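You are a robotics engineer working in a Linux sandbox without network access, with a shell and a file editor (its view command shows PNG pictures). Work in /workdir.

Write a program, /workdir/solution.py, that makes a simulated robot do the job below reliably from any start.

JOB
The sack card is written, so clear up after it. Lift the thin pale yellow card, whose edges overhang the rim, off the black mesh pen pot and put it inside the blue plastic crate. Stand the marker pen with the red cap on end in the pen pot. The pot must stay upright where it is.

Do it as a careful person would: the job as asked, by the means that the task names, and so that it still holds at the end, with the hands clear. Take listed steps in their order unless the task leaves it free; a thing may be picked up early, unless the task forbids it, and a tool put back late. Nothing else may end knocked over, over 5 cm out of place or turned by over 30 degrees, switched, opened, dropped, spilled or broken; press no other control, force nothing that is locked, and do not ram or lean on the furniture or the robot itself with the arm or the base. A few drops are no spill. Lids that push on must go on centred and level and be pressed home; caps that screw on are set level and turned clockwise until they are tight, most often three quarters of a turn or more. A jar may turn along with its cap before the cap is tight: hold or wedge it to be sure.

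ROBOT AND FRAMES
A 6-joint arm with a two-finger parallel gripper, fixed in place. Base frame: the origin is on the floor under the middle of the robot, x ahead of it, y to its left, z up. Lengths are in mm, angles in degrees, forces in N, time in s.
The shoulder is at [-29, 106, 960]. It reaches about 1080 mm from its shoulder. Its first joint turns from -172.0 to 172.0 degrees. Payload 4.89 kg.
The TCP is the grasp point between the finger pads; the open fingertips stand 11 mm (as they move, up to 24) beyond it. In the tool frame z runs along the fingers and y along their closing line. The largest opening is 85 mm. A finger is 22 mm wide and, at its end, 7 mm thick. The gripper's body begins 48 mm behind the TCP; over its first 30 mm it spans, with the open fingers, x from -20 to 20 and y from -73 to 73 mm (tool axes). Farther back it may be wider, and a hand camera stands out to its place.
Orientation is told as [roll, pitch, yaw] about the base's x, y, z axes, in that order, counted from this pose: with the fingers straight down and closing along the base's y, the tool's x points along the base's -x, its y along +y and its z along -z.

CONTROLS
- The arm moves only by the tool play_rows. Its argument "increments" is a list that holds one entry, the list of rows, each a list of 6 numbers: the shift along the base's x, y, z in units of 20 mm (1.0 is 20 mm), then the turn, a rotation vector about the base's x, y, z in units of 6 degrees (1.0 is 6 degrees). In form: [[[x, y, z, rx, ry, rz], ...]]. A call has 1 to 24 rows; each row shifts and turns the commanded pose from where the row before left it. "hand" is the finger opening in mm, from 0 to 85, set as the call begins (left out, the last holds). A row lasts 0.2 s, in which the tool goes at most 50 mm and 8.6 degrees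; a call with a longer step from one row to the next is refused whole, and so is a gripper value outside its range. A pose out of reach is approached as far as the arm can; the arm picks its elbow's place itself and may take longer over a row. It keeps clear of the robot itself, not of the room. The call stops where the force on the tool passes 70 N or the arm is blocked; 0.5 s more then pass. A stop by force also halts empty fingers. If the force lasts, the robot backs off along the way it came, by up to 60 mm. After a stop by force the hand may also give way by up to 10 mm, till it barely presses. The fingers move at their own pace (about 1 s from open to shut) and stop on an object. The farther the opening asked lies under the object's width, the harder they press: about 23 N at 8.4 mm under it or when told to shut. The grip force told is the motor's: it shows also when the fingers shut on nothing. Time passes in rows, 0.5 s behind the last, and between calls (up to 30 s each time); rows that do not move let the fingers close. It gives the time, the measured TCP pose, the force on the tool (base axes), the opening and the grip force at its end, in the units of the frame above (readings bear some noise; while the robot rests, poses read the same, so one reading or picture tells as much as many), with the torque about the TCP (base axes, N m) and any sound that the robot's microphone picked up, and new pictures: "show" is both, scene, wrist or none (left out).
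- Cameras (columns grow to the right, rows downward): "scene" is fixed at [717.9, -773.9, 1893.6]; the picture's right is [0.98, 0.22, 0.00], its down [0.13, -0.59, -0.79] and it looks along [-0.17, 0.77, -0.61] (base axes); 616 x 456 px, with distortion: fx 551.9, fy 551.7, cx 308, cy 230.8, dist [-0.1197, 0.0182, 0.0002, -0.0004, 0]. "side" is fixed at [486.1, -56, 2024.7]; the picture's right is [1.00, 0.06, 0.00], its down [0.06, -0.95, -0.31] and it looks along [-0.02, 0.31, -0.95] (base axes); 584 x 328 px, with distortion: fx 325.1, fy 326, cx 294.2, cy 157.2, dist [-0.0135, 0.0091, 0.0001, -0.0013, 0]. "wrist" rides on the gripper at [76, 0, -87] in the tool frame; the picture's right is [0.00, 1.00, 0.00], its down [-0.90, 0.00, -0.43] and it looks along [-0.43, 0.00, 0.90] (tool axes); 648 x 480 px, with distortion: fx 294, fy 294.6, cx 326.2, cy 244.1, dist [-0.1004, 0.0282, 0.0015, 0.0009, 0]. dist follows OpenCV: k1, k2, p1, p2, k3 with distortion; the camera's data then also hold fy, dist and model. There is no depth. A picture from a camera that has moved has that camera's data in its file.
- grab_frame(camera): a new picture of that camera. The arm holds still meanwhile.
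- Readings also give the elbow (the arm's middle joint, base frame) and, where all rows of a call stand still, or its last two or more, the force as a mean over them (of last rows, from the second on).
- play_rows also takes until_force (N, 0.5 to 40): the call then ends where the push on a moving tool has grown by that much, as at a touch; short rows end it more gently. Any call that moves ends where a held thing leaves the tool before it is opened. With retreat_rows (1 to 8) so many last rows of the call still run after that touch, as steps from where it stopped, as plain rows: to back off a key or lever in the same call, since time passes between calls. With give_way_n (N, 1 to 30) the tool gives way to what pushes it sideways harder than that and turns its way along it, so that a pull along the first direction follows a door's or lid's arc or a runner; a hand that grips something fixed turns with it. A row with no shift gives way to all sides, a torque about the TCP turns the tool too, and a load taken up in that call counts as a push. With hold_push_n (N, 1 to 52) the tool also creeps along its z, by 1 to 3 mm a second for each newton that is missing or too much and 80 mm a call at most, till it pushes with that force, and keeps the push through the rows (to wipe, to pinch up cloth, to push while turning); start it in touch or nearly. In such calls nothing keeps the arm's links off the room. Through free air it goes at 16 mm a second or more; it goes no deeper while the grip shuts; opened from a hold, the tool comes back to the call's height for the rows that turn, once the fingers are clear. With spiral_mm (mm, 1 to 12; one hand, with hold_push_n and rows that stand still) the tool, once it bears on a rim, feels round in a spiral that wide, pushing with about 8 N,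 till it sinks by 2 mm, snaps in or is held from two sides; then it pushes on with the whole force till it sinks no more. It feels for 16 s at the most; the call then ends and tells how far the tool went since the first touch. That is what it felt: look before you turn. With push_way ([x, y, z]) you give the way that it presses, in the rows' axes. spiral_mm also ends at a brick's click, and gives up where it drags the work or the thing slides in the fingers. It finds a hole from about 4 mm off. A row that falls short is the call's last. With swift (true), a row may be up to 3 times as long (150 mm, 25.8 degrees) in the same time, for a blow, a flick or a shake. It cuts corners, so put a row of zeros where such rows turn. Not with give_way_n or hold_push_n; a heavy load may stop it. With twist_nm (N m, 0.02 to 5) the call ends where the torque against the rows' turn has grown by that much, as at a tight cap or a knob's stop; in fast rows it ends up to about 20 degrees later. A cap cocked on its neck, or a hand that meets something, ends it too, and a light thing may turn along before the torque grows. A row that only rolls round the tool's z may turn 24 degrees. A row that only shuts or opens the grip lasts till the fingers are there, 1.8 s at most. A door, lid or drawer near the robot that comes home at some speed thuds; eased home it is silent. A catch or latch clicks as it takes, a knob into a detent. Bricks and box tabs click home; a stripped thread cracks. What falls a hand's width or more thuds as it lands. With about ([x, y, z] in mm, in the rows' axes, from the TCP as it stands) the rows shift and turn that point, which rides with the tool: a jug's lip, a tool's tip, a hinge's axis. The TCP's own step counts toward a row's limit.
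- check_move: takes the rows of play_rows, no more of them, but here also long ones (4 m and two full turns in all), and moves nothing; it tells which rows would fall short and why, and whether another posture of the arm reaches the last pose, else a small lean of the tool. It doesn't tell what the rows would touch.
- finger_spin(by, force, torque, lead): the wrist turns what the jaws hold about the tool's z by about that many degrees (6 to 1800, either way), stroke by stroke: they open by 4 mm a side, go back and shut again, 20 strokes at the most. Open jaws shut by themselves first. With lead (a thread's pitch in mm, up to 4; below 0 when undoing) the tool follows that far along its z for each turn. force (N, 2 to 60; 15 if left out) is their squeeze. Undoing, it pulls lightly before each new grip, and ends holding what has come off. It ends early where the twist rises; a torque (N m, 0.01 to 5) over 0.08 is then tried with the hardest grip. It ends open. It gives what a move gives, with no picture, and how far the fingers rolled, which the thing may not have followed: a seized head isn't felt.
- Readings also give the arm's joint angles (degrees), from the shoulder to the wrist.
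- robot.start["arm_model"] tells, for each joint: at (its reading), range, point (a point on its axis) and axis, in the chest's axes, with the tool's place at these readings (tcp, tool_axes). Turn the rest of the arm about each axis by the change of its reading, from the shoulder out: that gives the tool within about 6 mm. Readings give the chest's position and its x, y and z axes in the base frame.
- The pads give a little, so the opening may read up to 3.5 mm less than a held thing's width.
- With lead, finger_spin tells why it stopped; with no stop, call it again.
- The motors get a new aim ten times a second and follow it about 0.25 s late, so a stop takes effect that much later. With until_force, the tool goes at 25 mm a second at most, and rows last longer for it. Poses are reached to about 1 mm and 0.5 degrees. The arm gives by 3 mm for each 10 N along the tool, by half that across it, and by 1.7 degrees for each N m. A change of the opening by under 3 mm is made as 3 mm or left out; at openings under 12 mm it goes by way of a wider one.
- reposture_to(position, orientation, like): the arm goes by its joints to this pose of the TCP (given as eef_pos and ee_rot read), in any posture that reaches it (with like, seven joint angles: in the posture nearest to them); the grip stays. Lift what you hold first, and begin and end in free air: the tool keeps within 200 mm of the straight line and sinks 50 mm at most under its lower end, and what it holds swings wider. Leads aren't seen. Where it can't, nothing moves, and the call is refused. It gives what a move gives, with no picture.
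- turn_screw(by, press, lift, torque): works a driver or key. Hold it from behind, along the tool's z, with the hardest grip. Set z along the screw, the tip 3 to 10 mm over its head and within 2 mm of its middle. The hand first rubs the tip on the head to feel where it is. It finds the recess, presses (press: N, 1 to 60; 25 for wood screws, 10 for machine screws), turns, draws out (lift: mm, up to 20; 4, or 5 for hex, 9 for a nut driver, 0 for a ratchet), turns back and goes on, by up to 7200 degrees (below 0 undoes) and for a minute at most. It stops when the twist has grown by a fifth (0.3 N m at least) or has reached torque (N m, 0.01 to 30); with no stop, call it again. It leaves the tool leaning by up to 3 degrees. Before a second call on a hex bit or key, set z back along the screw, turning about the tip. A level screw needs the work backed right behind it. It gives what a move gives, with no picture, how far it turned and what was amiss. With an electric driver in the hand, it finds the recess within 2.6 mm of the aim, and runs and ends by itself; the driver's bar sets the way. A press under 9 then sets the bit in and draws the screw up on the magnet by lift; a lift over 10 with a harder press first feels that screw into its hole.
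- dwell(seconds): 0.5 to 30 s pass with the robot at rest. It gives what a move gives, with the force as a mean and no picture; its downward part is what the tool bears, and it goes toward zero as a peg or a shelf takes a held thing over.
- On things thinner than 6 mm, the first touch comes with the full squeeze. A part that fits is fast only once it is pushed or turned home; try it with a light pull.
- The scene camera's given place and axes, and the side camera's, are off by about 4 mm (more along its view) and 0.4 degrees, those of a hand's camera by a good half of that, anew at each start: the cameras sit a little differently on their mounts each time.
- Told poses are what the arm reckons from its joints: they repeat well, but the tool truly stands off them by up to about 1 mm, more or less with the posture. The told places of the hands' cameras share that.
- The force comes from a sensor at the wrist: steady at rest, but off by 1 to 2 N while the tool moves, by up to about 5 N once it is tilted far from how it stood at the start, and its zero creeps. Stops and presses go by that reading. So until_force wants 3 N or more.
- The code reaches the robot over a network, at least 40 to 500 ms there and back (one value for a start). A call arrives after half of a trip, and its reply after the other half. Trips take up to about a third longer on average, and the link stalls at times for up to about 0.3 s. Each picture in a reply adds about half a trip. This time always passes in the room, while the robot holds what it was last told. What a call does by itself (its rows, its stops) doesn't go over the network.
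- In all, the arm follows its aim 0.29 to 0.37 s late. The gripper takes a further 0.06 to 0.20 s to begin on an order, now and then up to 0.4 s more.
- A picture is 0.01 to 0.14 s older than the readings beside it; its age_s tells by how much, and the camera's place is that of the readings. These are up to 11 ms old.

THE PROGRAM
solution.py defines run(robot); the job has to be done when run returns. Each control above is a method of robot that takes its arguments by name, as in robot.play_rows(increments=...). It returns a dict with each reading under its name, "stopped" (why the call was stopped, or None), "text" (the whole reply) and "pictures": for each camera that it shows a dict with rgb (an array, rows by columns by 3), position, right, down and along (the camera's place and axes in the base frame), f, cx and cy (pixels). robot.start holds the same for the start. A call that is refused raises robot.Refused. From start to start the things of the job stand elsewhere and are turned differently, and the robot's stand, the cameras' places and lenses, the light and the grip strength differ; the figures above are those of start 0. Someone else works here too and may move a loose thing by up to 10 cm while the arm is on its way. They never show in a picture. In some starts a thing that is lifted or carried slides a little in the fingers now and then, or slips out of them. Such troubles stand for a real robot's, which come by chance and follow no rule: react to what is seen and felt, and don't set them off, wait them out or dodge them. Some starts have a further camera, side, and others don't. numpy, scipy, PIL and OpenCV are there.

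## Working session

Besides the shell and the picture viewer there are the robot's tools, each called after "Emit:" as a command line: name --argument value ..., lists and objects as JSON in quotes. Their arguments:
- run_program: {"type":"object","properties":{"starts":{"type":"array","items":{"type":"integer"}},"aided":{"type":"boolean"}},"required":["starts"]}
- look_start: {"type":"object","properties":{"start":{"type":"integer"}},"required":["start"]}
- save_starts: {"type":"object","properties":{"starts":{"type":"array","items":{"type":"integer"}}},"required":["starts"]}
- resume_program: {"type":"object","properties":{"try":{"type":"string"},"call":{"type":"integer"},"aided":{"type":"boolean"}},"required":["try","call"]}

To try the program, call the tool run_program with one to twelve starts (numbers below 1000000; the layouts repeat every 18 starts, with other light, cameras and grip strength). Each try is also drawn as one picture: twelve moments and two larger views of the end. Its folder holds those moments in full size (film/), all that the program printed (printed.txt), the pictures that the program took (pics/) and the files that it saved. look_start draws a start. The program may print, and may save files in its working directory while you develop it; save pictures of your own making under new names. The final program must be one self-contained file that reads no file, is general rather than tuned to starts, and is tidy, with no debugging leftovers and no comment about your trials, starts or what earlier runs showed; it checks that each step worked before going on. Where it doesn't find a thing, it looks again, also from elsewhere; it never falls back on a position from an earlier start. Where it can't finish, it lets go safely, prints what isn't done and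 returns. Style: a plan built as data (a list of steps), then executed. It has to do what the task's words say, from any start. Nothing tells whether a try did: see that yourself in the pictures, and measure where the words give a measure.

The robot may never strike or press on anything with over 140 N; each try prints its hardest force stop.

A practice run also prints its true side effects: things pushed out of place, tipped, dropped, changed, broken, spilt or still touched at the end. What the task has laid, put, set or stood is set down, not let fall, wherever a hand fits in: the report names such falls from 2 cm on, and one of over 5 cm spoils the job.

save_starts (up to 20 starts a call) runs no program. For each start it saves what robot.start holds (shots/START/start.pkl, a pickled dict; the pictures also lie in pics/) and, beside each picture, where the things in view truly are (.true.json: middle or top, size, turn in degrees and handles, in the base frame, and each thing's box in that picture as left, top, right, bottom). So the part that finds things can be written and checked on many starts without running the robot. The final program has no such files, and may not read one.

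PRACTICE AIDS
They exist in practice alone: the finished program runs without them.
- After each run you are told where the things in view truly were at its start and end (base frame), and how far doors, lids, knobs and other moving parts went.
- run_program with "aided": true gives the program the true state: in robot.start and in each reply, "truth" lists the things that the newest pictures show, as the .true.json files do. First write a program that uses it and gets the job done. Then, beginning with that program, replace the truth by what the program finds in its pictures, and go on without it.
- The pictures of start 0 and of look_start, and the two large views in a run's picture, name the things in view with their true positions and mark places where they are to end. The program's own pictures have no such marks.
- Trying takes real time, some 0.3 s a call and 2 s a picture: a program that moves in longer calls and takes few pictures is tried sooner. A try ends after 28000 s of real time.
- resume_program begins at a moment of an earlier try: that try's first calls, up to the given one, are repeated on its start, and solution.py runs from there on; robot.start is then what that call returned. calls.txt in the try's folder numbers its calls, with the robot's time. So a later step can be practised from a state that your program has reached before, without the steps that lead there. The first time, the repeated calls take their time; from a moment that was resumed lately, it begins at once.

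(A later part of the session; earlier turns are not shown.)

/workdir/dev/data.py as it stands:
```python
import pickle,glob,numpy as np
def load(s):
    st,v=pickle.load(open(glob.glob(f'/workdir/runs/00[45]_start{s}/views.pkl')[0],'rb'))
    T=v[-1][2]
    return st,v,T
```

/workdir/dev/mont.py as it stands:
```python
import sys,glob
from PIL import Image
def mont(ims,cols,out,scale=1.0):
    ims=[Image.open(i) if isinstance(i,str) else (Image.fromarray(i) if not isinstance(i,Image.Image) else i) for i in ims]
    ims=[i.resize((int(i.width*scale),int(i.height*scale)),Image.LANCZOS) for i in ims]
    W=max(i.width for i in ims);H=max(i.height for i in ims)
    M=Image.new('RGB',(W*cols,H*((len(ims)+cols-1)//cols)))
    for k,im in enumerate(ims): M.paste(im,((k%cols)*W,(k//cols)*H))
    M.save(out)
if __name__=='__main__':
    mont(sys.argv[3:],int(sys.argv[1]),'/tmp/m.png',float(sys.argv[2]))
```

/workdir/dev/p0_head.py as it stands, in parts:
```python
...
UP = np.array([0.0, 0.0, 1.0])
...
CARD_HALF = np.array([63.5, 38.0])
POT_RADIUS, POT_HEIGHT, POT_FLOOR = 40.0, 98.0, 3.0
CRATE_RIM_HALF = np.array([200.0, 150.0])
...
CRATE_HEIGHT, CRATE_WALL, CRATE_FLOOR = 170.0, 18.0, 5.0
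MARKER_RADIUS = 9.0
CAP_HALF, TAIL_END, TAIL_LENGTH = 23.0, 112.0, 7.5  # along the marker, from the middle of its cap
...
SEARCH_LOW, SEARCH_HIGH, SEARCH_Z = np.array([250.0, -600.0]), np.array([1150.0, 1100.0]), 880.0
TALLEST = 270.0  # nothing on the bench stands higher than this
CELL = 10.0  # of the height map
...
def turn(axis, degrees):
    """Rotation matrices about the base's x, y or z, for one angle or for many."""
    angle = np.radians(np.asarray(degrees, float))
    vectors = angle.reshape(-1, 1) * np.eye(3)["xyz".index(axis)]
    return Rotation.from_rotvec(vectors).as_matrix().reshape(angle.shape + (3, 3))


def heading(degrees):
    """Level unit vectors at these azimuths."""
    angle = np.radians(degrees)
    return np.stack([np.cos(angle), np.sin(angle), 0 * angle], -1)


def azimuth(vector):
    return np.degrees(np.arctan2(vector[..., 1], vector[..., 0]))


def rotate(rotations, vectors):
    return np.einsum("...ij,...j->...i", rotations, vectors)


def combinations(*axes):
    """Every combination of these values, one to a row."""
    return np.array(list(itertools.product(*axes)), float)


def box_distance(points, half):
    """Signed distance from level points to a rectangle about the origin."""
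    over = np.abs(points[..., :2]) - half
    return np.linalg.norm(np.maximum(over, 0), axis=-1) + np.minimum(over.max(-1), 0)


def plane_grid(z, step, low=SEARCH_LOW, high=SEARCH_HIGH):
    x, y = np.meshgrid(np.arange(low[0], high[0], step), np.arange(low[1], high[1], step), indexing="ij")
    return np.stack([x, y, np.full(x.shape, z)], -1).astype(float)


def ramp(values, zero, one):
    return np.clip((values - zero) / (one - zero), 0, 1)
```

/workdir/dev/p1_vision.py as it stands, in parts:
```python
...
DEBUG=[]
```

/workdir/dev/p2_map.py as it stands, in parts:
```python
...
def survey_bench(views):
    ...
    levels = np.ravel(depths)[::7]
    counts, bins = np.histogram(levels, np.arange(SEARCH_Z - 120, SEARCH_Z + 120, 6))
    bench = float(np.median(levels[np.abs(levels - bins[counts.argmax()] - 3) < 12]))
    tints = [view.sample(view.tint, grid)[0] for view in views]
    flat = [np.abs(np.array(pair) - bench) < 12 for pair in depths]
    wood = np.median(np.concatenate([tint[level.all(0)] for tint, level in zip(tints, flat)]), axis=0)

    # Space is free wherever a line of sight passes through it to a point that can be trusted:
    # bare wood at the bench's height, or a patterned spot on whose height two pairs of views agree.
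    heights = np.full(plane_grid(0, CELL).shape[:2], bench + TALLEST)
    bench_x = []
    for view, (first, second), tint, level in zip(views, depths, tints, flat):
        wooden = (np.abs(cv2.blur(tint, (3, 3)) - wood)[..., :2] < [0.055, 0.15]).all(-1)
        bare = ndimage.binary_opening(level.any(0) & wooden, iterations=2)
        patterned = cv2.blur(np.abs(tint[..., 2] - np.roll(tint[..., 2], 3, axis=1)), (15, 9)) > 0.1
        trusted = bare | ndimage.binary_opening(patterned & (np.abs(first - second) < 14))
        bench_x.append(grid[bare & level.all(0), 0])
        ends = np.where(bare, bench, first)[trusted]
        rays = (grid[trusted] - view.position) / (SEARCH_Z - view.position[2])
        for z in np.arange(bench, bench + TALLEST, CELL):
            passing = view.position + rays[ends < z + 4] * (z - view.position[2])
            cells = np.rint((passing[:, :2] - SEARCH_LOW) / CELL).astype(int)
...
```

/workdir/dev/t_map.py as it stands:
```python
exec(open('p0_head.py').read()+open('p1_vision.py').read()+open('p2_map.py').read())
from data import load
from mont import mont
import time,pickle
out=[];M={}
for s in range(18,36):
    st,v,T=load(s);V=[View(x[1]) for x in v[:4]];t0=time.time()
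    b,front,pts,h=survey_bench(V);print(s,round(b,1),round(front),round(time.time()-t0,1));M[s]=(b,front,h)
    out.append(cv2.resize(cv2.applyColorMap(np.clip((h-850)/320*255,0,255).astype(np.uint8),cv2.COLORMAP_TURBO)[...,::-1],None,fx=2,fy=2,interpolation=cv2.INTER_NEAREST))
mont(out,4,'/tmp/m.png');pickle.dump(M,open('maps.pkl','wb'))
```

View /tmp/m.png

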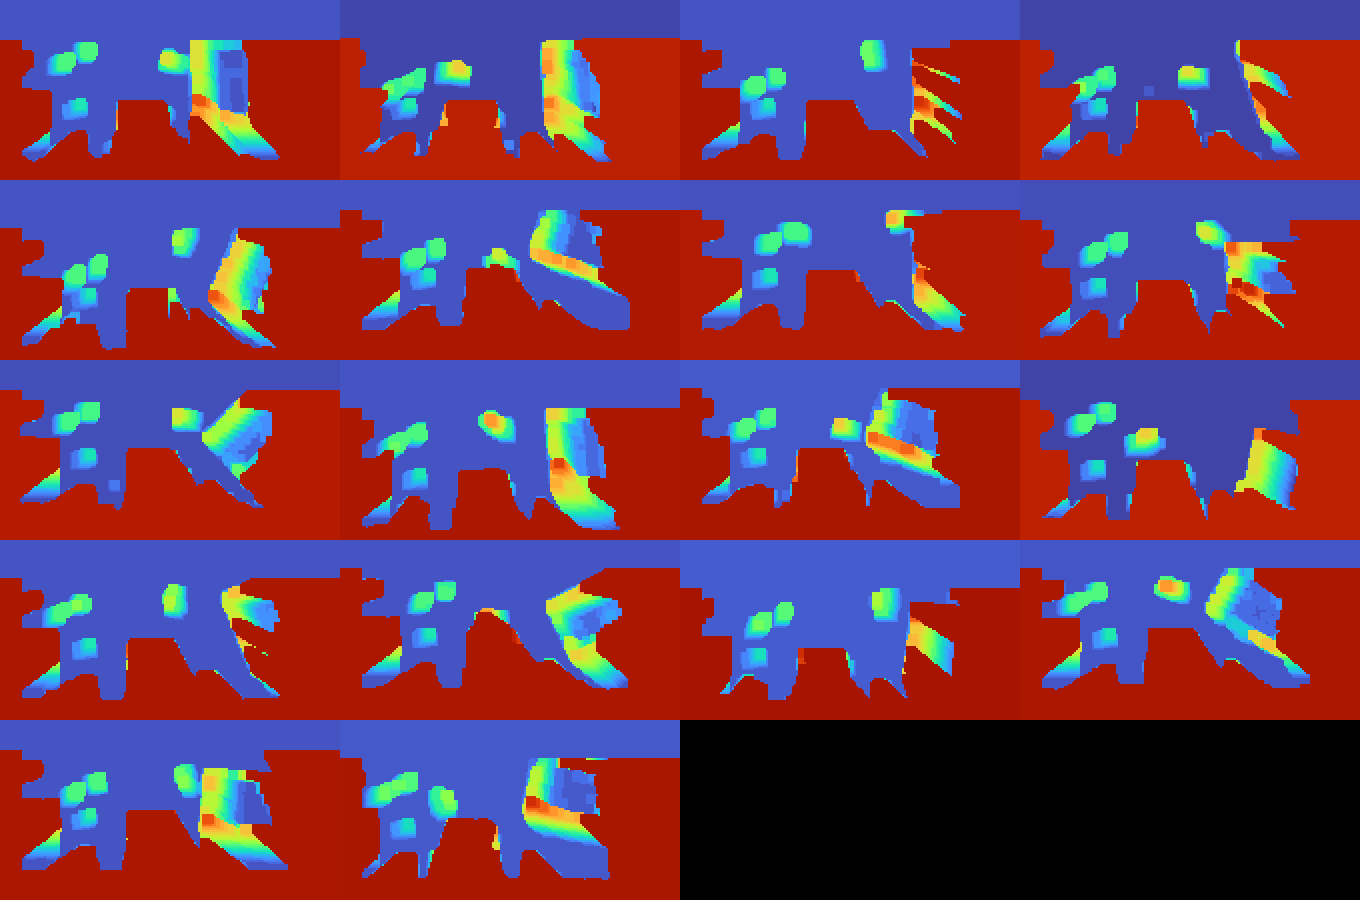

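```bash
cd /workdir/dev; python3 - <<'EOF'
s=open('p2_map.py').read()
s=s.replace("bare = ndimage.binary_opening(level.any(0) & wooden, iterations=2)","unmatched = np.isnan(first) & np.isnan(second)\n        bare = ndimage.binary_opening((level.any(0) | unmatched) & wooden, iterations=2)")
s=s.replace("bare wood at the bench's height, or","bare wood, or")
open('p2_map.py','w').write(s)
EOF
cat > p3_arm.py <<'EOF'

# ---------------------------------------------------------------- the arm and the hand
# A pose is a TCP position with a matrix whose columns are the tool's axes. Both may hold many poses.

TOOL_DOWN = np.diag([-1.0, 1.0, -1.0])
CAMERA = np.array([76.0, 0.0, -87.0])
PAD_HALF_WIDTH, PAD_LENGTH, PAD_THICKNESS = 11.0, 37.0, 7.0


def tool_axes(way, dip, roll):
    """The tool pointing along azimuth `way` and `dip` below level; at roll 0 its camera is on top."""
    return turn("z", way) @ turn("y", 90 + np.asarray(dip, float)) @ turn("z", 180 + np.asarray(roll, float))


def tip_reach(opening):
    """How far the fingertips stand beyond the TCP; they swing on links."""
    return np.sqrt(57.5 ** 2 - (opening / 2 - 5.5) ** 2) - 33.0


def finger_balls(opening):
    """The finger pads as balls [x, y, z, radius] in the tool frame."""
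    radius = PAD_THICKNESS / 2
    across, along = PAD_HALF_WIDTH - radius, tip_reach(opening) - radius
    return combinations((-across, across), (-opening / 2 - radius, opening / 2 + radius),
                        (along, along - 15, along - 30), (radius,))


def hand_balls(opening):
    """The rest of the hand, with its camera."""
    half = opening / 2
    side = [[0, half + 10, tip_reach(opening) - 44, 15], [0, 0.55 * half + 31, -42, 16],
            [0, 0.2 * half + 46, -64, 19], [0, 24, -68, 23]]
    middle = [[0, 0, -96, 41], [0, 0, -130, 41], [52, 0, -118, 20], [82, 0, -97, 30]]
    return np.r_[side, np.multiply(side, [1, -1, 1, 1]), middle]


def place_balls(balls, position, axes):
    """Balls in the tool frame, carried to these poses: (centres, radii)."""
    return position[..., None, :] + np.einsum("...ij,kj->...ki", axes, balls[:, :3]), balls[:, 3]


def segment_distance(points, start, end):
    along = (end - start)[..., None, :]
    offset = points - start[..., None, :]
    share = np.clip((offset * along).sum(-1) / (along * along).sum(-1), 0, 1)
    return np.linalg.norm(offset - share[..., None] * along, axis=-1)


class Arm:
    """Kinematics of the arm in the posture that it starts in: elbow up, wrist unflipped."""

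    UPPER, FORE, SIDEWAYS, WRIST, HAND = 425.0, 392.0, 134.0, 100.0, 242.0
    JOINTS = [0, 1, 3, 4, 5, 6]  # the readings that belong to a joint

    def __init__(self, start):
        model = start["arm_model"]
        self.base = np.add(start["chest position"], model["point"][0])
        self.limits = np.array(model["range"])[self.JOINTS]

    def _links(self, joints):
        q = np.moveaxis(np.radians(joints), -1, 0)[..., None]
        out, side = heading(joints[..., 0]), heading(joints[..., 0] + 90)
        elbow = self.base + self.UPPER * (np.sin(q[1]) * out + np.cos(q[1]) * UP)
        wrist = elbow + self.FORE * (np.sin(q[1] + q[2]) * out + np.cos(q[1] + q[2]) * UP)
        bend = q[1] + q[2] - q[3]
        link = np.cos(bend) * out - np.sin(bend) * UP
        z = np.cos(q[4]) * side - np.sin(q[4]) * (np.sin(bend) * out + np.cos(bend) * UP)
        x = -np.cos(q[5]) * link - np.sin(q[5]) * np.cross(z, link)
        return side, elbow, wrist, link, np.stack([x, np.cross(z, x), z], -1)

    def pose(self, joints):
        side, _, wrist, link, axes = self._links(joints)
        return wrist + self.SIDEWAYS * side + self.WRIST * link + self.HAND * axes[..., 2], axes

    def joints(self, position, axes):
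        """Joint angles for these poses; NaN where one is out of reach."""
        z = axes[..., 2]
        centre = position - self.HAND * z - self.base
        with np.errstate(invalid="ignore", divide="ignore"):
            pan = azimuth(centre) - np.degrees(np.arcsin(self.SIDEWAYS / np.hypot(centre[..., 0], centre[..., 1])))
            out, side = heading(pan), heading(pan + 90)
            swing = np.arccos(np.clip((z * side).sum(-1), -1, 1))
            bend = np.arctan2(-(z * out).sum(-1), -z[..., 2])
            link = np.cos(bend)[..., None] * out - np.sin(bend)[..., None] * UP
            wrist = centre - self.WRIST * link
            far, high = (wrist * out).sum(-1), wrist[..., 2]
            elbow = np.arccos((far ** 2 + high ** 2 - self.UPPER ** 2 - self.FORE ** 2) / (2 * self.UPPER * self.FORE))
        lift = np.arctan2(far, high) - np.arctan2(self.FORE * np.sin(elbow), self.UPPER + self.FORE * np.cos(elbow))
        roll = np.arctan2(-(axes[..., 0] * np.cross(z, link)).sum(-1), -(axes[..., 0] * link).sum(-1))
        joints = np.degrees(np.stack([np.radians(pan), lift, elbow, lift + elbow - bend, swing, roll], -1))
        middle = self.limits.mean(1)
        return (joints - middle + 180) % 360 - 180 + middle

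    def slack(self, joints):
        """Degrees to spare before a joint's stop, a straight elbow or a straight wrist."""
        stops = np.minimum(joints - self.limits[:, 0], self.limits[:, 1] - joints).min(-1)
        singular = np.minimum(joints[..., 2] - 14, np.minimum(joints[..., 4], 180 - joints[..., 4]) - 10)
        return np.nan_to_num(np.minimum(stops, singular), nan=-1.0)

    def balls(self, joints):
        """The links as (centres, radii); the wrist's come last."""
        side, elbow, wrist, link, axes = self._links(joints)
        corner = wrist + self.SIDEWAYS * side
        neck = corner + self.WRIST * link
        upper = [(self.base + share * (elbow - self.base) + 138 * side, 56) for share in (0.5, 0.67, 0.84)]
        joint = [(elbow + offset * side, 64) for offset in (0, 70, 150)]
        fore = [(elbow + share * (wrist - elbow) + 7 * side, 44) for share in np.linspace(0.2, 0.88, 6)]
        end = [(wrist - 8 * side, 48), (wrist + 55 * side, 44), (corner - 15 * link, 48), (corner + 45 * link, 44),
               (neck - 15 * axes[..., 2], 48), (neck + 35 * axes[..., 2], 44), (neck + 80 * axes[..., 2], 42)]
        parts = upper + joint + fore + end
        return np.stack([centre for centre, _ in parts], -2), np.array([radius for _, radius in parts], float)

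    def self_gap(self, joints, hand):
        """The least gap between the wrist or the hand (centres, radii) and the rest of the robot."""
        side, elbow, wrist, _, _ = self._links(joints)
        base = np.broadcast_to(self.base, elbow.shape)
        centres, radii = self.balls(joints)
        centres, radii = np.concatenate([centres[..., -7:, :], hand[0]], -2), np.r_[radii[-7:], hand[1]]
        limbs = [(base - 200 * UP, base, 75), (base, base + 150 * side, 66), (base + 138 * side, elbow + 138 * side, 56)]
        gaps = [(segment_distance(centres, a, b) - radii - r).min(-1) for a, b, r in limbs]
        gaps.append((segment_distance(hand[0], elbow + 7 * side, wrist + 7 * side) - hand[1] - 44).min(-1))
        return np.min(gaps, 0)


# ---------------------------------------------------------------- the room

class Room:
    """What has been seen of the bench. A thing's place is [x, y, z, yaw], or None if it is not in the way."""

    def __init__(self, bench, front, heights):
        self.bench, self.front, self.heights = bench, front, heights
        self.crate = self.pot = self.card = self.marker = self.field = None

    def settle(self, eye):
        """Take the things that are known by their own shapes out of the height map, seen from `eye`."""
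        cells = plane_grid(self.bench, CELL)
        known = box_distance(self.local(cells, self.crate), CRATE_RIM_HALF) < 35
        top = self.pot[:3] + POT_HEIGHT * UP
        seen_past = eye + (cells - eye) * (top[2] - eye[2]) / (self.bench - eye[2])
        for points, tallest in ((cells, TALLEST), (seen_past, POT_HEIGHT + 25)):
            if self.card is None:
                covered = np.linalg.norm((points - top)[..., :2], axis=-1) < POT_RADIUS + 28
            else:
                covered = box_distance(self.local(points, self.card), CARD_HALF) < 25
            known |= covered & (self.heights <= self.bench + tallest + CELL)
        if self.marker is not None:
            known |= (self.marker_distance(cells) < 30) & (self.heights < self.bench + 55)
        self.heights = np.where(known | (self.heights < self.bench + 15), self.bench - CELL, self.heights)
        levels = self.bench + np.arange(0, 2 * TALLEST, CELL)
        self.field = ndimage.distance_transform_edt(levels > self.heights[..., None], CELL).astype(np.float32)

    @staticmethod
    def local(points, place):
        return (points - place[:3]) @ turn("z", place[3])

    def marker_distance(self, points):
        local = self.local(points, self.marker)
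        local[..., 0] -= np.clip(local[..., 0], -CAP_HALF, TAIL_END)
        return np.linalg.norm(local, axis=-1) - MARKER_RADIUS

    def distance(self, points, skip=()):
        """From these points to the nearest obstacle; `skip` names what is not to count."""
        def standing(level_distance, top):
            above = points[..., 2] - top
            return np.where(above > 0, np.hypot(np.maximum(level_distance, 0), above), level_distance)

        index = np.moveaxis((points - np.r_[SEARCH_LOW, self.bench]) / CELL, -1, 0)
        found = [ndimage.map_coordinates(self.field, index, order=1, mode="nearest"),
                 standing(np.abs(box_distance(self.local(points, self.crate), CRATE_RIM_HALF) + CRATE_WALL / 2)
                          - CRATE_WALL / 2, self.bench + CRATE_HEIGHT)]
        if "bench" not in skip:
            found.append(standing(self.front - points[..., 0], self.bench + CRATE_FLOOR))
        if "pot" not in skip:
            found.append(standing(np.linalg.norm((points - self.pot[:3])[..., :2], axis=-1) - POT_RADIUS,
                                  self.bench + POT_HEIGHT))
        if "card" not in skip and self.card is not None:
            local = self.local(points, self.card)
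            found.append(np.hypot(np.maximum(box_distance(local, CARD_HALF), 0), local[..., 2]))
        if "marker" not in skip and self.marker is not None:
            found.append(self.marker_distance(points))
        return np.min(found, 0)

EOF
cat > p4_plan.py <<'EOF'

# ---------------------------------------------------------------- choosing poses
# Each chooser lays out many ways of doing its step as straight legs between TCP positions, with the
# tool's turn held, and ranks them by the room that they leave.

NO_LOAD = np.zeros((0, 4))
LEAST_GAP, EASY_GAP = 8.0, 45.0
CARD_OPENING, MARKER_OPENING = 44.0, 40.0
GRIP_STATION = -6.0  # where the marker is held, from the middle of its cap


@dataclass
class Way:
    cost: float
    stops: np.ndarray  # TCP positions, in order
    axes: np.ndarray


class Planner:
    def __init__(self, arm, room):
        self.arm, self.room = arm, room

    def gap(self, joints, opening, load=NO_LOAD, touch=()):
        """The least gap round the robot; the pads and the load may come up to what `touch` names."""
        position, axes = self.arm.pose(joints)
        hand = place_balls(hand_balls(opening), position, axes)
        pads = place_balls(np.r_[finger_balls(opening), load], position, axes)
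        parts = ((self.arm.balls(joints), ()), (hand, ()), (pads, touch))
        gaps = [(self.room.distance(centres, skip) - radii).min(-1) for (centres, radii), skip in parts]
        return np.min(gaps + [self.arm.self_gap(joints, hand)], 0)

    def rank(self, stops, axes, costs, opening, load=NO_LOAD, touch=()):
        """The workable ways, best first."""
        shares = np.linspace(0, 1, 3, endpoint=False)[:, None]
        legs = stops[:, :-1, None] + shares * np.diff(stops, axis=1)[:, :, None]
        path = np.concatenate([legs.reshape(len(stops), -1, 3), stops[:, -1:]], 1)
        joints = self.arm.joints(path, np.broadcast_to(axes[:, None], path.shape + (3,)))
        slack = self.arm.slack(joints).min(1)
        smooth = (np.abs(np.diff(joints, axis=1)) < 45).all((1, 2))
        chosen = np.flatnonzero((slack > 3) & smooth)
        if not len(chosen):
            return []
        gap = np.concatenate([self.gap(joints[part], opening, load, touch).min(1)
                              for part in np.array_split(chosen, 1 + len(chosen) // 300)])
        cost = costs[chosen] + 6 * ramp(gap, EASY_GAP, 0) ** 2 + 2 * ramp(slack[chosen], 20, 0) ** 2
        for i in np.argsort(cost)[:1]: DEBUG.append((round(float(gap[i])),round(float(slack[chosen[i]]))))
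        return [Way(cost[i], stops[chosen[i]], axes[chosen[i]]) for i in np.argsort(cost) if gap[i] > LEAST_GAP]

    def route(self, start, goal, opening, load=NO_LOAD):
        """Joint-space corners of a free path between two sets of joint angles, or None."""
        def raised(joints, lift, back):
            position, axes = self.arm.pose(joints)
            return self.arm.joints(position + lift * UP - back * heading(joints[0]), axes)

        def least_gap(corners):
            path = np.concatenate([np.linspace(a, b, 20) for a, b in zip(corners, corners[1:])])
            if self.arm.slack(path).min() < 0:
                return -np.inf
            return self.gap(path, opening, load).min()

        need = min(35.0, self.gap(np.array([start, goal]), opening, load).min() - 4)
        options = [[start, goal]]
        for lift, back in itertools.product((50, 100, 160, 240), (0, 80)):
            first, last = raised(start, lift, back), raised(goal, lift, back)
            options += [[start, raised((start + goal) / 2, lift, back), goal], [start, first, goal],
                        [start, last, goal], [start, first, last, goal]]
        spread = np.random.default_rng(0).normal(size=(300, 6)) * [25, 20, 25, 35, 25, 40]
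        options += [[start, (start + goal) / 2 + [0, -15, -15, 0, 0, 0] + offset, goal] for offset in spread]
        best, best_gap = None, min(need, LEAST_GAP)
        for corners in options:
            gap = least_gap(corners)
            if gap >= need:
                return corners
            if gap > best_gap:
                best, best_gap = corners, gap
        return best

    def pinches(self):
        """Ways to slide the fingers round an overhanging part of the card: [above, before, at, lifted]."""
        card, pot = self.room.card, self.room.pot
        ways, offsets = combinations(np.arange(0, 360, 6), np.arange(-64, 65, 4)).T
        ahead, side = heading(ways), heading(ways + 90)
        middle = np.r_[pot[:2], card[2]] + offsets[:, None] * side

        def on_card(along, across):
            points = middle[:, None] + along[..., None] * ahead[:, None] + across[:, None] * side[:, None]
            return box_distance(Room.local(points, card), CARD_HALF) < 0

        # The lower finger stops short of the pot, and the card's edge stays on the pads.
        beside = np.maximum(np.abs(offsets) - PAD_HALF_WIDTH, 0)
        depth = -np.sqrt(np.maximum((POT_RADIUS + 6) ** 2 - beside ** 2, 0))
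        along, across = combinations(np.arange(-90, 1, 2), (-9, -3, 3, 9)).T
        depth = np.minimum(depth, np.where(on_card(along[None], across), along, 0).min(1) + 27)
        behind, across = combinations(np.arange(1, 28, 2), np.linspace(-10, 10, 6)).T
        overlap = on_card(depth[:, None] - behind, across).mean(1)

        index, dips, rolls = combinations(np.flatnonzero(overlap > 0.45), (6, 12, 18), (-90, 90)).T
        index = index.astype(int)
        axes = tool_axes(ways[index], dips, rolls)
        # The shut pads lift the near edge so far that the card's far side does not bear on the rim.
        rise = (POT_RADIUS - depth[index]) * np.tan(np.radians(dips)) + 2
        tip = middle[index] + depth[index, None] * ahead[index] + rise[:, None] * UP
        at = tip - tip_reach(0) * axes[..., 2]
        level = at - np.maximum(rise - 8, 0)[:, None] * UP
        before = level - 55 * ahead[index]
        stops = np.stack([before + 90 * UP, before, level, at, at + 90 * UP], 1)
        return self.rank(stops, axes, 3 * (1 - overlap[index]) + dips / 12, CARD_OPENING, touch=("card", "pot"))

    def layings(self, held):
        """Ways to lay the card down in the crate: [above, edge on the floor, hand low, hand free, above].

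        `held` is the card's pose in the tool frame.
        """
        crate, floor = self.room.crate, self.room.bench + CRATE_FLOOR
        centre, card_axes = held
        ways = []
        for quarter in range(4):
            # The card slopes down to one of its edges, along the x of `slide`.
            slide = card_axes @ turn("z", 90 * quarter)
            if slide[2, 0] < 0.5:
                continue
            half = CARD_HALF[::-1] if quarter % 2 else CARD_HALF
            spots = combinations(np.arange(-120, 121, 30), np.arange(-75, 76, 25), (0,), np.arange(0, 360, 15))
            corners = combinations((-half[0], half[0]), (-half[1], half[1]), (0,))
            lying = spots[:, None, :3] + np.einsum("nij,kj->nki", turn("z", spots[:, 3]), corners)
            margin = -box_distance(lying, CRATE_RIM_HALF - CRATE_WALL).max(1)
            index, slopes = combinations(np.flatnonzero(margin > 22), (40, 48, 56, 64, 72)).T
            spot, margin = spots[index.astype(int)], margin[index.astype(int)]
            downhill = spot[:, 3] + crate[3]
            sloping = turn("z", downhill) @ turn("y", slopes)
            axes = sloping @ slide.T
            rests = np.r_[crate[:2], floor] + rotate(turn("z", crate[3]), spot[:, :3])
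            low_edge = rests + half[0] * heading(downhill) + 2 * UP
            down = low_edge - rotate(axes, centre + half[0] * slide[:, 0])

            # Opened, the lower finger takes the high edge down with it and then draws out from under it.
            pads, radii = place_balls(finger_balls(CARD_OPENING), down, axes)
            lower = pads[:, finger_balls(CARD_OPENING)[:, 1] * slide[1, 2] < 0]
            under = ((lower - rests[:, None]) * heading(downhill)[:, None]).sum(-1).max(1) + radii[0] + half[0]
            sink = (pads[..., 2] - radii).min(1) - floor - 6
            low = down - sink[:, None] * UP - np.maximum(under - 10, 0)[:, None] * heading(downhill)
            free = low - 22 * heading(downhill)
            top = self.room.bench + CRATE_HEIGHT + 35 - low_edge[:, 2]
            stops = np.stack([down + top[:, None] * UP, down, low, free, low * [1, 1, 0] + (down + top[:, None]) * UP], 1)
            costs = slopes / 20 + ramp(margin, 60, 20) + 2 * (1 - slide[2, 0])
            ways += self.rank(stops, axes, costs, CARD_OPENING, touch=("bench",))
        return sorted(ways, key=lambda way: way.cost)

    def marker_grips(self, stations=(GRIP_STATION,), tilts=(0, 10, 20, 30, 40)):
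        """Ways to take the lying marker: [above, at]. With a tilt the hand leans back over the cap."""
        marker = self.room.marker
        station, tilt, roll, skew = combinations(stations, tilts, (0, 180), (0, -7, 7)).T
        axes = tool_axes(marker[3] + skew, 90 - tilt, roll)
        # The pads' lowest corner is to pass just over the bench, with the marker across their middle.
        lean = np.radians(np.abs(tilt))
        past = (MARKER_RADIUS - 2 - PAD_HALF_WIDTH * np.sin(lean)) / np.cos(lean)
        tip = marker[:3] + station[:, None] * heading(marker[3]) + past[:, None] * axes[..., 2]
        tip -= (0.6 * PAD_HALF_WIDTH * np.sin(2 * lean) * np.sign(tilt))[:, None] * heading(marker[3]) * 0
        at = tip - tip_reach(2 * MARKER_RADIUS) * axes[..., 2]
        stops = np.stack([at + 110 * UP, at], 1)
        costs = np.abs(np.abs(tilt) - 20) / 25 + roll / 90 + np.abs(skew) / 7
        return self.rank(stops, axes, costs, MARKER_OPENING, touch=("bench", "marker"))

    def standings(self, held):
        """Ways to stand the marker in the pot: [above, on its floor, clear].

        `held` is the marker's pose in the tool frame.
        """
        cap, marker_axes = held
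        way, lean = combinations(np.arange(0, 360, 6), (0, 8, 15)).T
        along = marker_axes[:, 0]
        across = np.array([0.0, 0.0, 1.0]) - along[2] * along
        across /= np.linalg.norm(across)
        axes = turn("z", way) @ turn("y", lean) @ np.array([across, np.cross(-along, across), -along])
        tail = self.room.pot[:3] * [1, 1, 0] + (self.room.bench + POT_FLOOR) * UP
        tail = tail - (0.5 * POT_HEIGHT * np.tan(np.radians(lean)))[:, None] * heading(way)
        down = tail - rotate(axes, cap + TAIL_END * along)
        stops = np.stack([down + (POT_HEIGHT + 35) * UP, down, down - 50 * axes[..., 2] + 45 * UP], 1)
        return self.rank(stops, axes, lean / 5, MARKER_OPENING, touch=("pot",))


def in_hand(place, position, axes):
    """A level thing's pose in the frame of a tool at this pose."""
    return (place[:3] - position) @ axes, axes.T @ turn("z", place[3])


def pinched(card, position, axes):
    """The card's pose in the tool frame once the pads have shut on it and turned it to their plane."""
    centre, card_axes = in_hand(card, position, axes)
    flat = Rotation.align_vectors([[0, np.sign(card_axes[1, 2]), 0]], [card_axes[:, 2]])[0].as_matrix()
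    tip = np.array([0, 0, tip_reach(0)])
    return (tip + flat @ (centre - tip)) * [1, 0, 1], flat @ card_axes

EOF
cat > t_plan.py <<'EOF'
exec(''.join(open(f).read() for f in ['p0_head.py','p1_vision.py','p2_map.py','p3_arm.py','p4_plan.py']))
from data import load
import time,pickle,sys
np.set_printoptions(precision=0,suppress=True,linewidth=200)
M=pickle.load(open('maps.pkl','rb'))
def setup(s,card=True):
    st,v,T=load(s);b,front,h=M[s];room=Room(880.,front,h-b+880)
    pl=lambda n,z:np.r_[T[n]['centre'][:2],z,T[n]['yaw']]
    room.crate=pl('plastic crate',880);room.pot=pl('pen pot',880);room.card=pl('sack card',978)
    m=pl('marker pen',889);m[:3]+=44.5*heading(m[3]);m[3]+=180;room.marker=m
    room.settle(np.array([430,np.clip(room.pot[1],-130,260),1470.]))
    return Planner(Arm(st),room),room,st
def desc(w): z=w.axes[:,2];return 'c%.1f az%d dip%d'%(w.cost,azimuth(z),np.degrees(np.arcsin(-z[2])))
if __name__=='__main__':
 for s in range(18,36):
    P,room,st=setup(s);t0=time.time();DEBUG.clear();o=[s]
    W=P.pinches();o+=['PINCH',len(W)]
    if W:
        o+=[desc(W[0]),DEBUG[-1]];DEBUG.clear();card=room.card;room.card=None
        L=P.layings(pinched(card,W[0].stops[3],W[0].axes));o+=['LAY',len(L)]
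        if L:o+=[desc(L[0]),list(DEBUG)]
    room.card=None
    G=P.marker_grips();o+=['GRIP',len(G),DEBUG[-1]]
    if G:
        o+=[desc(G[0])];m=room.marker;room.marker=None
        S=P.standings(in_hand(m,G[0].stops[1],G[0].axes));o+=['STAND',len(S)]
        if S:o+=[desc(S[0]),DEBUG[-1]]
    print(*o,round(time.time()-t0,1))
EOF
python3 t_map.py >/dev/null; python3 t_plan.py
```

```text
18 PINCH 983 c4.1 az-12 dip11 (21, 17) LAY 127 c4.2 az-57 dip69 [(32, 28)] GRIP 30 (26, 28) c1.1 az-59 dip69 STAND 81 c1.3 az108 dip20 (24, 20) 1.3
19 PINCH 1011 c3.6 az78 dip6 (18, 28) LAY 27 c5.3 az-3 dip71 [(25, 16)] GRIP 30 (26, 36) c1.1 az88 dip69 STAND 122 c1.3 az-36 dip20 (24, 23) 1.5
20 PINCH 1052 c3.7 az6 dip6 (18, 16) LAY 0 GRIP 6 (22, 62) c2.0 az-158 dip80 STAND 106 c2.4 az0 dip9 (17, 28) 0.9
21 PINCH 1105 c3.5 az0 dip6 (23, 18) LAY 59 c4.2 az98 dip71 [(31, 16)] GRIP 0 (-19, 60) 1.3
22 PINCH 1559 c3.9 az-5 dip6 (18, 24) LAY 0 GRIP 30 (26, 22) c1.1 az20 dip69 STAND 142 c1.3 az-18 dip20 (24, 24) 1.2
23 PINCH 852 c4.2 az-24 dip18 (24, 27) LAY 203 c4.4 az-97 dip63 [(26, 18)] GRIP 22 (25, 41) c1.6 az94 dip59 STAND 65 c0.6 az0 dip29 (31, 29) 1.3
24 PINCH 1477 c3.6 az12 dip6 (21, 25) LAY 1 c8.4 az74 dip71 [(-50, 20)] GRIP 30 (26, 24) c1.1 az-6 dip70 STAND 99 c1.3 az0 dip20 (24, 24) 1.3
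25 PINCH 1010 c3.6 az126 dip6 (22, 35) LAY 0 GRIP 18 (26, 41) c1.1 az-82 dip69 STAND 133 c1.3 az6 dip20 (24, 23) 0.9
26 PINCH 1029 c3.8 az102 dip6 (19, 20) LAY 5 c7.7 az125 dip49 [(8, 14)] GRIP 9 (12, 59) c3.6 az-161 dip80 STAND 85 c2.4 az-12 dip10 (17, 25) 1.1
27 PINCH 1205 c3.5 az144 dip6 (23, 27) LAY 65 c4.3 az84 dip71 [(30, 18)] GRIP 26 (25, 60) c1.2 az-105 dip69 STAND 144 c1.3 az-30 dip19 (24, 24) 1.2
28 PINCH 830 c3.6 az96 dip6 (18, 22) LAY 89 c4.2 az104 dip69 [(32, 25)] GRIP 10 (22, 41) c2.0 az31 dip80 STAND 69 c2.4 az-5 dip9 (17, 22) 1.3
29 PINCH 1288 c3.8 az96 dip6 (15, 35) LAY 0 GRIP 30 (26, 40) c1.1 az-96 dip69 STAND 131 c1.3 az-24 dip20 (24, 23) 1.2
30 PINCH 1000 c3.7 az-5 dip6 (17, 19) LAY 1 c8.9 az48 dip63 [(-55, 35)] GRIP 20 (25, 9) c2.9 az0 dip69 STAND 137 c1.8 az0 dip19 (20, 20) 0.9
31 PINCH 896 c3.9 az89 dip6 (16, 20) LAY 7 c5.5 az99 dip63 [(26, 11)] GRIP 10 (26, 65) c1.5 az174 dip80 STAND 64 c3.0 az78 dip9 (17, 9) 1.1
32 PINCH 1674 c3.5 az0 dip6 (20, 27) LAY 0 GRIP 30 (26, 65) c1.1 az126 dip69 STAND 122 c1.3 az119 dip20 (24, 24) 0.8
33 PINCH 1349 c3.5 az72 dip6 (21, 21) LAY 83 c4.1 az92 dip71 [(32, 30)] GRIP 30 (26, 42) c1.1 az64 dip69 STAND 113 c1.3 az78 dip20 (24, 20) 1.4
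34 PINCH 885 c3.6 az-66 dip6 (23, 16) LAY 26 c5.3 az-9 dip71 [(22, 20)] GRIP 11 (26, 59) c1.5 az-98 dip80 STAND 68 c2.4 az-5 dip9 (17, 30) 0.9/workdir/dev/t_plan.py:13: RuntimeWarning: invalid value encountered in arcsin
  def desc(w): z=w.axes[:,2];return 'c%.1f az%d dip%d'%(w.cost,azimuth(z),np.degrees(np.arcsin(-z[2])))
Traceback (most recent call last):
  File "/workdir/dev/t_plan.py", line 25, in <module>
    o+=[desc(G[0])];m=room.marker;room.marker=None
        ~~~~^^^^^^
  File "/workdir/dev/t_plan.py", line 13, in desc
    def desc(w): z=w.axes[:,2];return 'c%.1f az%d dip%d'%(w.cost,azimuth(z),np.degrees(np.arcsin(-z[2])))
                                      ~~~~~~~~~~~~~~~~~~^~~~~~~~~~~~~~~~~~~~~~~~~~~~~~~~~~~~~~~~~~~~~~~~~
ValueError: cannot convert float NaN to integer
```

```bash
cd /workdir/dev; python3 - <<'EOF'
s=open('p4_plan.py').read()
a=s.index("    def gap(self");b=s.index("    def route(")
s=s[:a]+'''    def gap(self, joints, opening, load=NO_LOAD, touch=()):
        """The least gap round the robot.

        The pads and the load may come up to what `touch` names, and the hand needs half the gap to it.
        """
        position, axes = self.arm.pose(joints)
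        hand = place_balls(hand_balls(opening), position, axes)
        pads = place_balls(np.r_[finger_balls(opening), load], position, axes)
        gaps = [self.arm.self_gap(joints, hand)]
        for (centres, radii), weight in ((self.arm.balls(joints), 1), (hand, 2), (pads, None)):
            for name, distance in self.room.distances(centres).items():
                if name not in touch or weight:
                    gaps.append((distance - radii).min(-1) * (weight if name in touch else 1))
        return np.min(gaps, 0)

    def rank(self, stops, axes, costs, opening, load=NO_LOAD, touch=()):
        """The workable ways, best first."""
        shares = np.linspace(0, 1, 3, endpoint=False)[:, None]
        legs = stops[:, :-1, None] + shares * np.diff(stops, axis=1)[:, :, None]
        path = np.concatenate([legs.reshape(len(stops), -1, 3), stops[:, -1:]], 1)
        joints = self.arm.joints(path, np.broadcast_to(axes[:, None], path.shape + (3,)))
        slack = self.arm.slack(joints).min(1)
        smooth = (np.abs(np.diff(joints, axis=1)) < 45).all((1, 2))
        left, gap = np.flatnonzero((slack > 3) & smooth), np.full(len(stops), np.inf)
        for point in np.argsort(path[..., 2].mean(0)):
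            if len(left):
                gap[left] = np.minimum(gap[left], self.gap(joints[left, point], opening, load, touch))
                left = left[gap[left] > LEAST_GAP]
        costs = costs + 8 * ramp(gap, EASY_GAP, 0) ** 2 + 2 * ramp(slack, 20, 0) ** 2
        return [Way(costs[i], stops[i], axes[i], (round(gap[i]),round(slack[i]))) for i in left[np.argsort(costs[left])]]

'''+s[b:]
s=s.replace("    axes: np.ndarray\n","    axes: np.ndarray\n    info: tuple\n")
a=s.index("    def layings(");b=s.index("    def marker_grips(")
s=s[:a]+'''    def layings(self, held):
        """Ways to lay the card down in the crate: [above, edge on the floor, hand low, hand free, above].

        `held` is the card's pose in the tool frame.
        """
        crate, floor = self.room.crate, self.room.bench + CRATE_FLOOR
        centre, card_axes = held
        ways = []
        for quarter in range(4):
            # The card slopes down to one of its edges, along the x of `slide`.
            slide = card_axes @ turn("z", 90 * quarter)
            if slide[2, 0] < 0.6:
                continue
            half = CARD_HALF[::-1] if quarter % 2 else CARD_HALF
            spots = combinations(np.arange(-120, 121, 24), np.arange(-72, 73, 24), (0,), np.arange(0, 360, 15))
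            corners = combinations((-half[0], half[0]), (-half[1], half[1]), (0,))
            lying = spots[:, None, :3] + np.einsum("nij,kj->nki", turn("z", spots[:, 3]), corners)
            margin = -box_distance(lying, CRATE_RIM_HALF - CRATE_WALL).max(1)
            index, slopes, slants = combinations(np.flatnonzero(margin > 18), (45, 55, 65, 73, 80), (0, 70)).T
            spot, margin = spots[index.astype(int)], margin[index.astype(int)]
            downhill = heading(spot[:, 3] + crate[3])
            axes = turn("z", spot[:, 3] + crate[3]) @ turn("y", slopes) @ slide.T
            rests = np.r_[crate[:2], floor] + rotate(turn("z", crate[3]), spot[:, :3])
            down = rests + half[0] * downhill + 2 * UP - rotate(axes, centre + half[0] * slide[:, 0])

            # Opened, the lower finger takes the high edge down with it and then draws out from under it.
            balls = finger_balls(CARD_OPENING)
            pads, radii = place_balls(balls[balls[:, 1] * slide[1, 2] < 0], down, axes)
            under = ((pads - rests[:, None]) * downhill[:, None]).sum(-1).max(1) + radii[0] + half[0]
            sink = (pads[..., 2] - radii).min(1) - floor - 7
            low = down - sink[:, None] * UP - (under - 8)[:, None] * downhill
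            free = low - 20 * downhill
            rise = (CRATE_HEIGHT + 30) * UP - slants[:, None] * heading(azimuth(down - self.arm.base))
            stops = np.stack([down + rise, down, low, free, free + rise], 1)
            costs = slopes / 40 + half[0] / 50 + ramp(margin, 60, 20) + 2 * (1 - slide[2, 0]) + slants / 200
            ways += self.rank(stops, axes, costs, CARD_OPENING, card_balls(held), touch=("bench",))
        return sorted(ways, key=lambda way: way.cost)

    def card_pinches(self):
        """The pinches, ranked together with the best way of laying the card down that each one leaves."""
        card, ranked, kinds = self.room.card, [], set()
        for pinch in self.pinches():
            centre, axes = held = pinched(card, pinch.stops[3], pinch.axes)
            kind = (round(np.degrees(np.arctan2(axes[0, 0], axes[2, 0])) % 180 / 14), axes[1, 2] > 0, centre[0] > 0)
            if kind in kinds or (ranked and pinch.cost + 2.5 > min(way.cost for way in ranked)):
                continue
            kinds.add(kind)
            self.room.card = None
            layings = self.layings(held)
            self.room.card = card
            if layings:
                ranked.append(Way(pinch.cost + layings[0].cost, pinch.stops, pinch.axes, (pinch.info,layings[0],len(kinds))))
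        return sorted(ranked, key=lambda way: way.cost)

'''+s[b:]
s=s.replace('''        tip -= (0.6 * PAD_HALF_WIDTH * np.sin(2 * lean) * np.sign(tilt))[:, None] * heading(marker[3]) * 0\n''','')
s+='''
def card_balls(held):
    spots = combinations((-1, -0.33, 0.33, 1), (-1, 0, 1), (0,)) * np.r_[CARD_HALF, 0]
    return np.c_[held[0] + spots @ held[1].T, np.ones(len(spots))]


def marker_balls(held):
    stations = np.linspace(MARKER_RADIUS - CAP_HALF, TAIL_END - MARKER_RADIUS, 6)
    return np.c_[held[0] + np.outer(stations, held[1][:, 0]), np.full(6, MARKER_RADIUS)]

'''
open('p4_plan.py','w').write(s)
s=open('p3_arm.py').read()
a=s.index("    def distance(self")
s=s[:a]+'''    def distances(self, points):
        """From these points to each obstacle."""
        def standing(level_distance, height):
            above = points[..., 2] - self.bench - height
            return np.where(above > 0, np.hypot(np.maximum(level_distance, 0), above), level_distance)

        index = np.moveaxis((points - np.r_[SEARCH_LOW, self.bench]) / CELL, -1, 0)
        to_wall = np.abs(box_distance(self.local(points, self.crate), CRATE_RIM_HALF) + CRATE_WALL / 2)
        found = {"clutter": ndimage.map_coordinates(self.field, index, order=1, mode="nearest"),
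                 "bench": standing(self.front - points[..., 0], CRATE_FLOOR),
                 "crate": standing(to_wall - CRATE_WALL / 2, CRATE_HEIGHT),
                 "pot": standing(np.linalg.norm((points - self.pot[:3])[..., :2], axis=-1) - POT_RADIUS, POT_HEIGHT)}
        if self.card is not None:
            local = self.local(points, self.card)
            found["card"] = np.hypot(np.maximum(box_distance(local, CARD_HALF), 0), local[..., 2])
        if self.marker is not None:
            found["marker"] = self.marker_distance(points)
        return found

'''
open('p3_arm.py','w').write(s)
s=open('t_plan.py').read()
a=s.index("def desc")
s=s[:a]+'''def desc(w): z=w.axes[:,2];return 'c%.1f az%d dip%d'%(w.cost,azimuth(z),np.degrees(np.arcsin(min(1,-z[2]))))
if __name__=='__main__':
 for s in range(18,36):
    P,room,st=setup(s);t0=time.time();o=[s]
    W=P.card_pinches();o+=['PINCH',len(W)]
    if W:
        L=W[0].info[1];h=pinched(room.card,W[0].stops[3],W[0].axes)
        o+=[desc(W[0]),W[0].info[0],h[0],'rel%d'%(np.degrees(np.arctan2(h[1][0,0],h[1][2,0]))%180),'LAY',desc(L),L.info,'slope%d'%np.degrees(np.arccos(abs(L.axes[2,1])))]
    room.card=None
    G=P.marker_grips();o+=['GRIP',len(G)]
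    if G:
        o+=[desc(G[0]),G[0].info];m=room.marker;room.marker=None
        S=P.standings(in_hand(m,G[0].stops[1],G[0].axes));o+=['STAND',len(S)]
        if S:o+=[desc(S[0]),S[0].info]
    print(*o,round(time.time()-t0,1))
'''
open('t_plan.py','w').write(s)
EOF
python3 t_plan.py
```

```text
18 PINCH 13 c5.7 az-5 dip11 (38, 12) [40. -0. 60.] rel72 LAY c3.0 az-43 dip66 (36, 28) slope73 GRIP 30 c0.0 az-59 dip69 (52, 28) STAND 81 c0.0 az102 dip20 (47, 23) 6.4
19 PINCH 15 c6.2 az-36 dip11 (43, 12) [60. -0. 24.] rel116 LAY c3.3 az133 dip54 (43, 12) slope65 GRIP 30 c0.0 az88 dip69 (45, 36) STAND 122 c0.0 az-42 dip20 (47, 27) 5.7
20 PINCH 16 c7.1 az108 dip6 (33, 19) [56.  0. 34.] rel100 LAY c5.1 az112 dip63 (26, 9) slope65 GRIP 6 c0.8 az-158 dip89 (50, 69) STAND 65 c2.8 az0 dip0 (19, 14) 6.0
21 PINCH 28 c5.4 az12 dip11 (35, 20) [56.  0. 34.] rel99 LAY c3.2 az121 dip70 (36, 16) slope73 GRIP 0 9.0
22 PINCH 25 c7.8 az53 dip18 (38, 11) [56. -0. 34.] rel100 LAY c4.8 az-31 dip63 (28, 12) slope65 GRIP 30 c0.0 az20 dip69 (52, 22) STAND 142 c0.0 az0 dip20 (47, 25) 10.0
23 PINCH 16 c6.1 az-5 dip18 (37, 31) [60.  0. 24.] rel113 LAY c2.9 az-72 dip48 (44, 13) slope55 GRIP 22 c1.1 az94 dip49 (36, 40) STAND 66 c0.0 az0 dip40 (60, 34) 7.7
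24 PINCH 26 c6.1 az18 dip6 (36, 13) [52. -0. 45.] rel88 LAY c3.9 az-11 dip72 (35, 19) slope73 GRIP 30 c0.0 az-6 dip70 (52, 24) STAND 99 c0.0 az6 dip20 (45, 30) 5.9
25 PINCH 8 c5.6 az119 dip6 (41, 31) [40.  0. 60.] rel74 LAY c3.6 az109 dip72 (35, 24) slope80 GRIP 18 c0.0 az-82 dip69 (43, 41) STAND 133 c0.0 az0 dip20 (47, 26) 2.1
26 PINCH 24 c6.0 az-5 dip11 (37, 18) [48. -0. 52.] rel83 LAY c3.4 az-49 dip64 (40, 7) slope65 GRIP 9 c4.7 az-161 dip80 (12, 59) STAND 85 c1.5 az0 dip10 (25, 24) 6.5
27 PINCH 26 c5.7 az138 dip6 (35, 35) [48.  0. 52.] rel80 LAY c3.7 az155 dip70 (35, 24) slope73 GRIP 26 c0.8 az-105 dip89 (41, 70) STAND 60 c3.1 az-18 dip0 (19, 10) 7.8
28 PINCH 4 c5.1 az-12 dip11 (32, 15) [56. -0. 34.] rel97 LAY c2.6 az-130 dip71 (46, 20) slope73 GRIP 10 c1.4 az31 dip89 (33, 47) STAND 32 c4.1 az-12 dip15 (28, 27) 2.6
29 PINCH 2 c11.1 az18 dip11 (37, 10) [52. -0. 45.] rel88 LAY c8.4 az-7 dip64 (10, 6) slope65 GRIP 30 c0.0 az-96 dip69 (52, 40) STAND 131 c0.0 az-36 dip20 (47, 30) 5.4
30 PINCH 17 c5.9 az96 dip6 (37, 16) [40. -0. 60.] rel72 LAY c3.8 az-21 dip66 (33, 15) slope73 GRIP 20 c1.6 az0 dip69 (49, 9) STAND 137 c0.1 az0 dip19 (41, 20) 3.4
31 PINCH 19 c6.1 az-12 dip18 (39, 23) [44.  0. 56.] rel76 LAY c3.2 az118 dip62 (34, 13) slope65 GRIP 10 c0.5 az174 dip80 (40, 65) STAND 64 c1.7 az0 dip17 (39, 20) 4.8
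32 PINCH 3 c9.8 az96 dip18 (41, 10) [48. -0. 52.] rel81 LAY c6.6 az4 dip71 (21, 4) slope73 GRIP 30 c0.0 az126 dip69 (52, 65) STAND 122 c0.0 az0 dip20 (47, 37) 5.6
33 PINCH 11 c4.9 az72 dip6 (38, 21) [-28.  -0.  67.] rel174 LAY c3.2 az108 dip72 (44, 16) slope73 GRIP 30 c0.0 az64 dip69 (52, 42) STAND 113 c0.0 az84 dip20 (47, 22) 4.9
34 PINCH 9 c5.3 az119 dip6 (28, 30) [56.  0. 34.] rel98 LAY c2.8 az99 dip70 (38, 21) slope73 GRIP 11 c0.8 az-98 dip90 (42, 54) STAND 40 c4.1 az12 dip15 (28, 21) 2.6
35 PINCH 15 c5.8 az-54 dip18 (33, 20) [-56.  -0.  34.] rel80 LAY c2.8 az127 dip53 (33, 39) slope55 GRIP 6 c1.9 az-156 dip90 (28, 41) STAND 44 c4.1 az-24 dip15 (28, 22) 6.2
```

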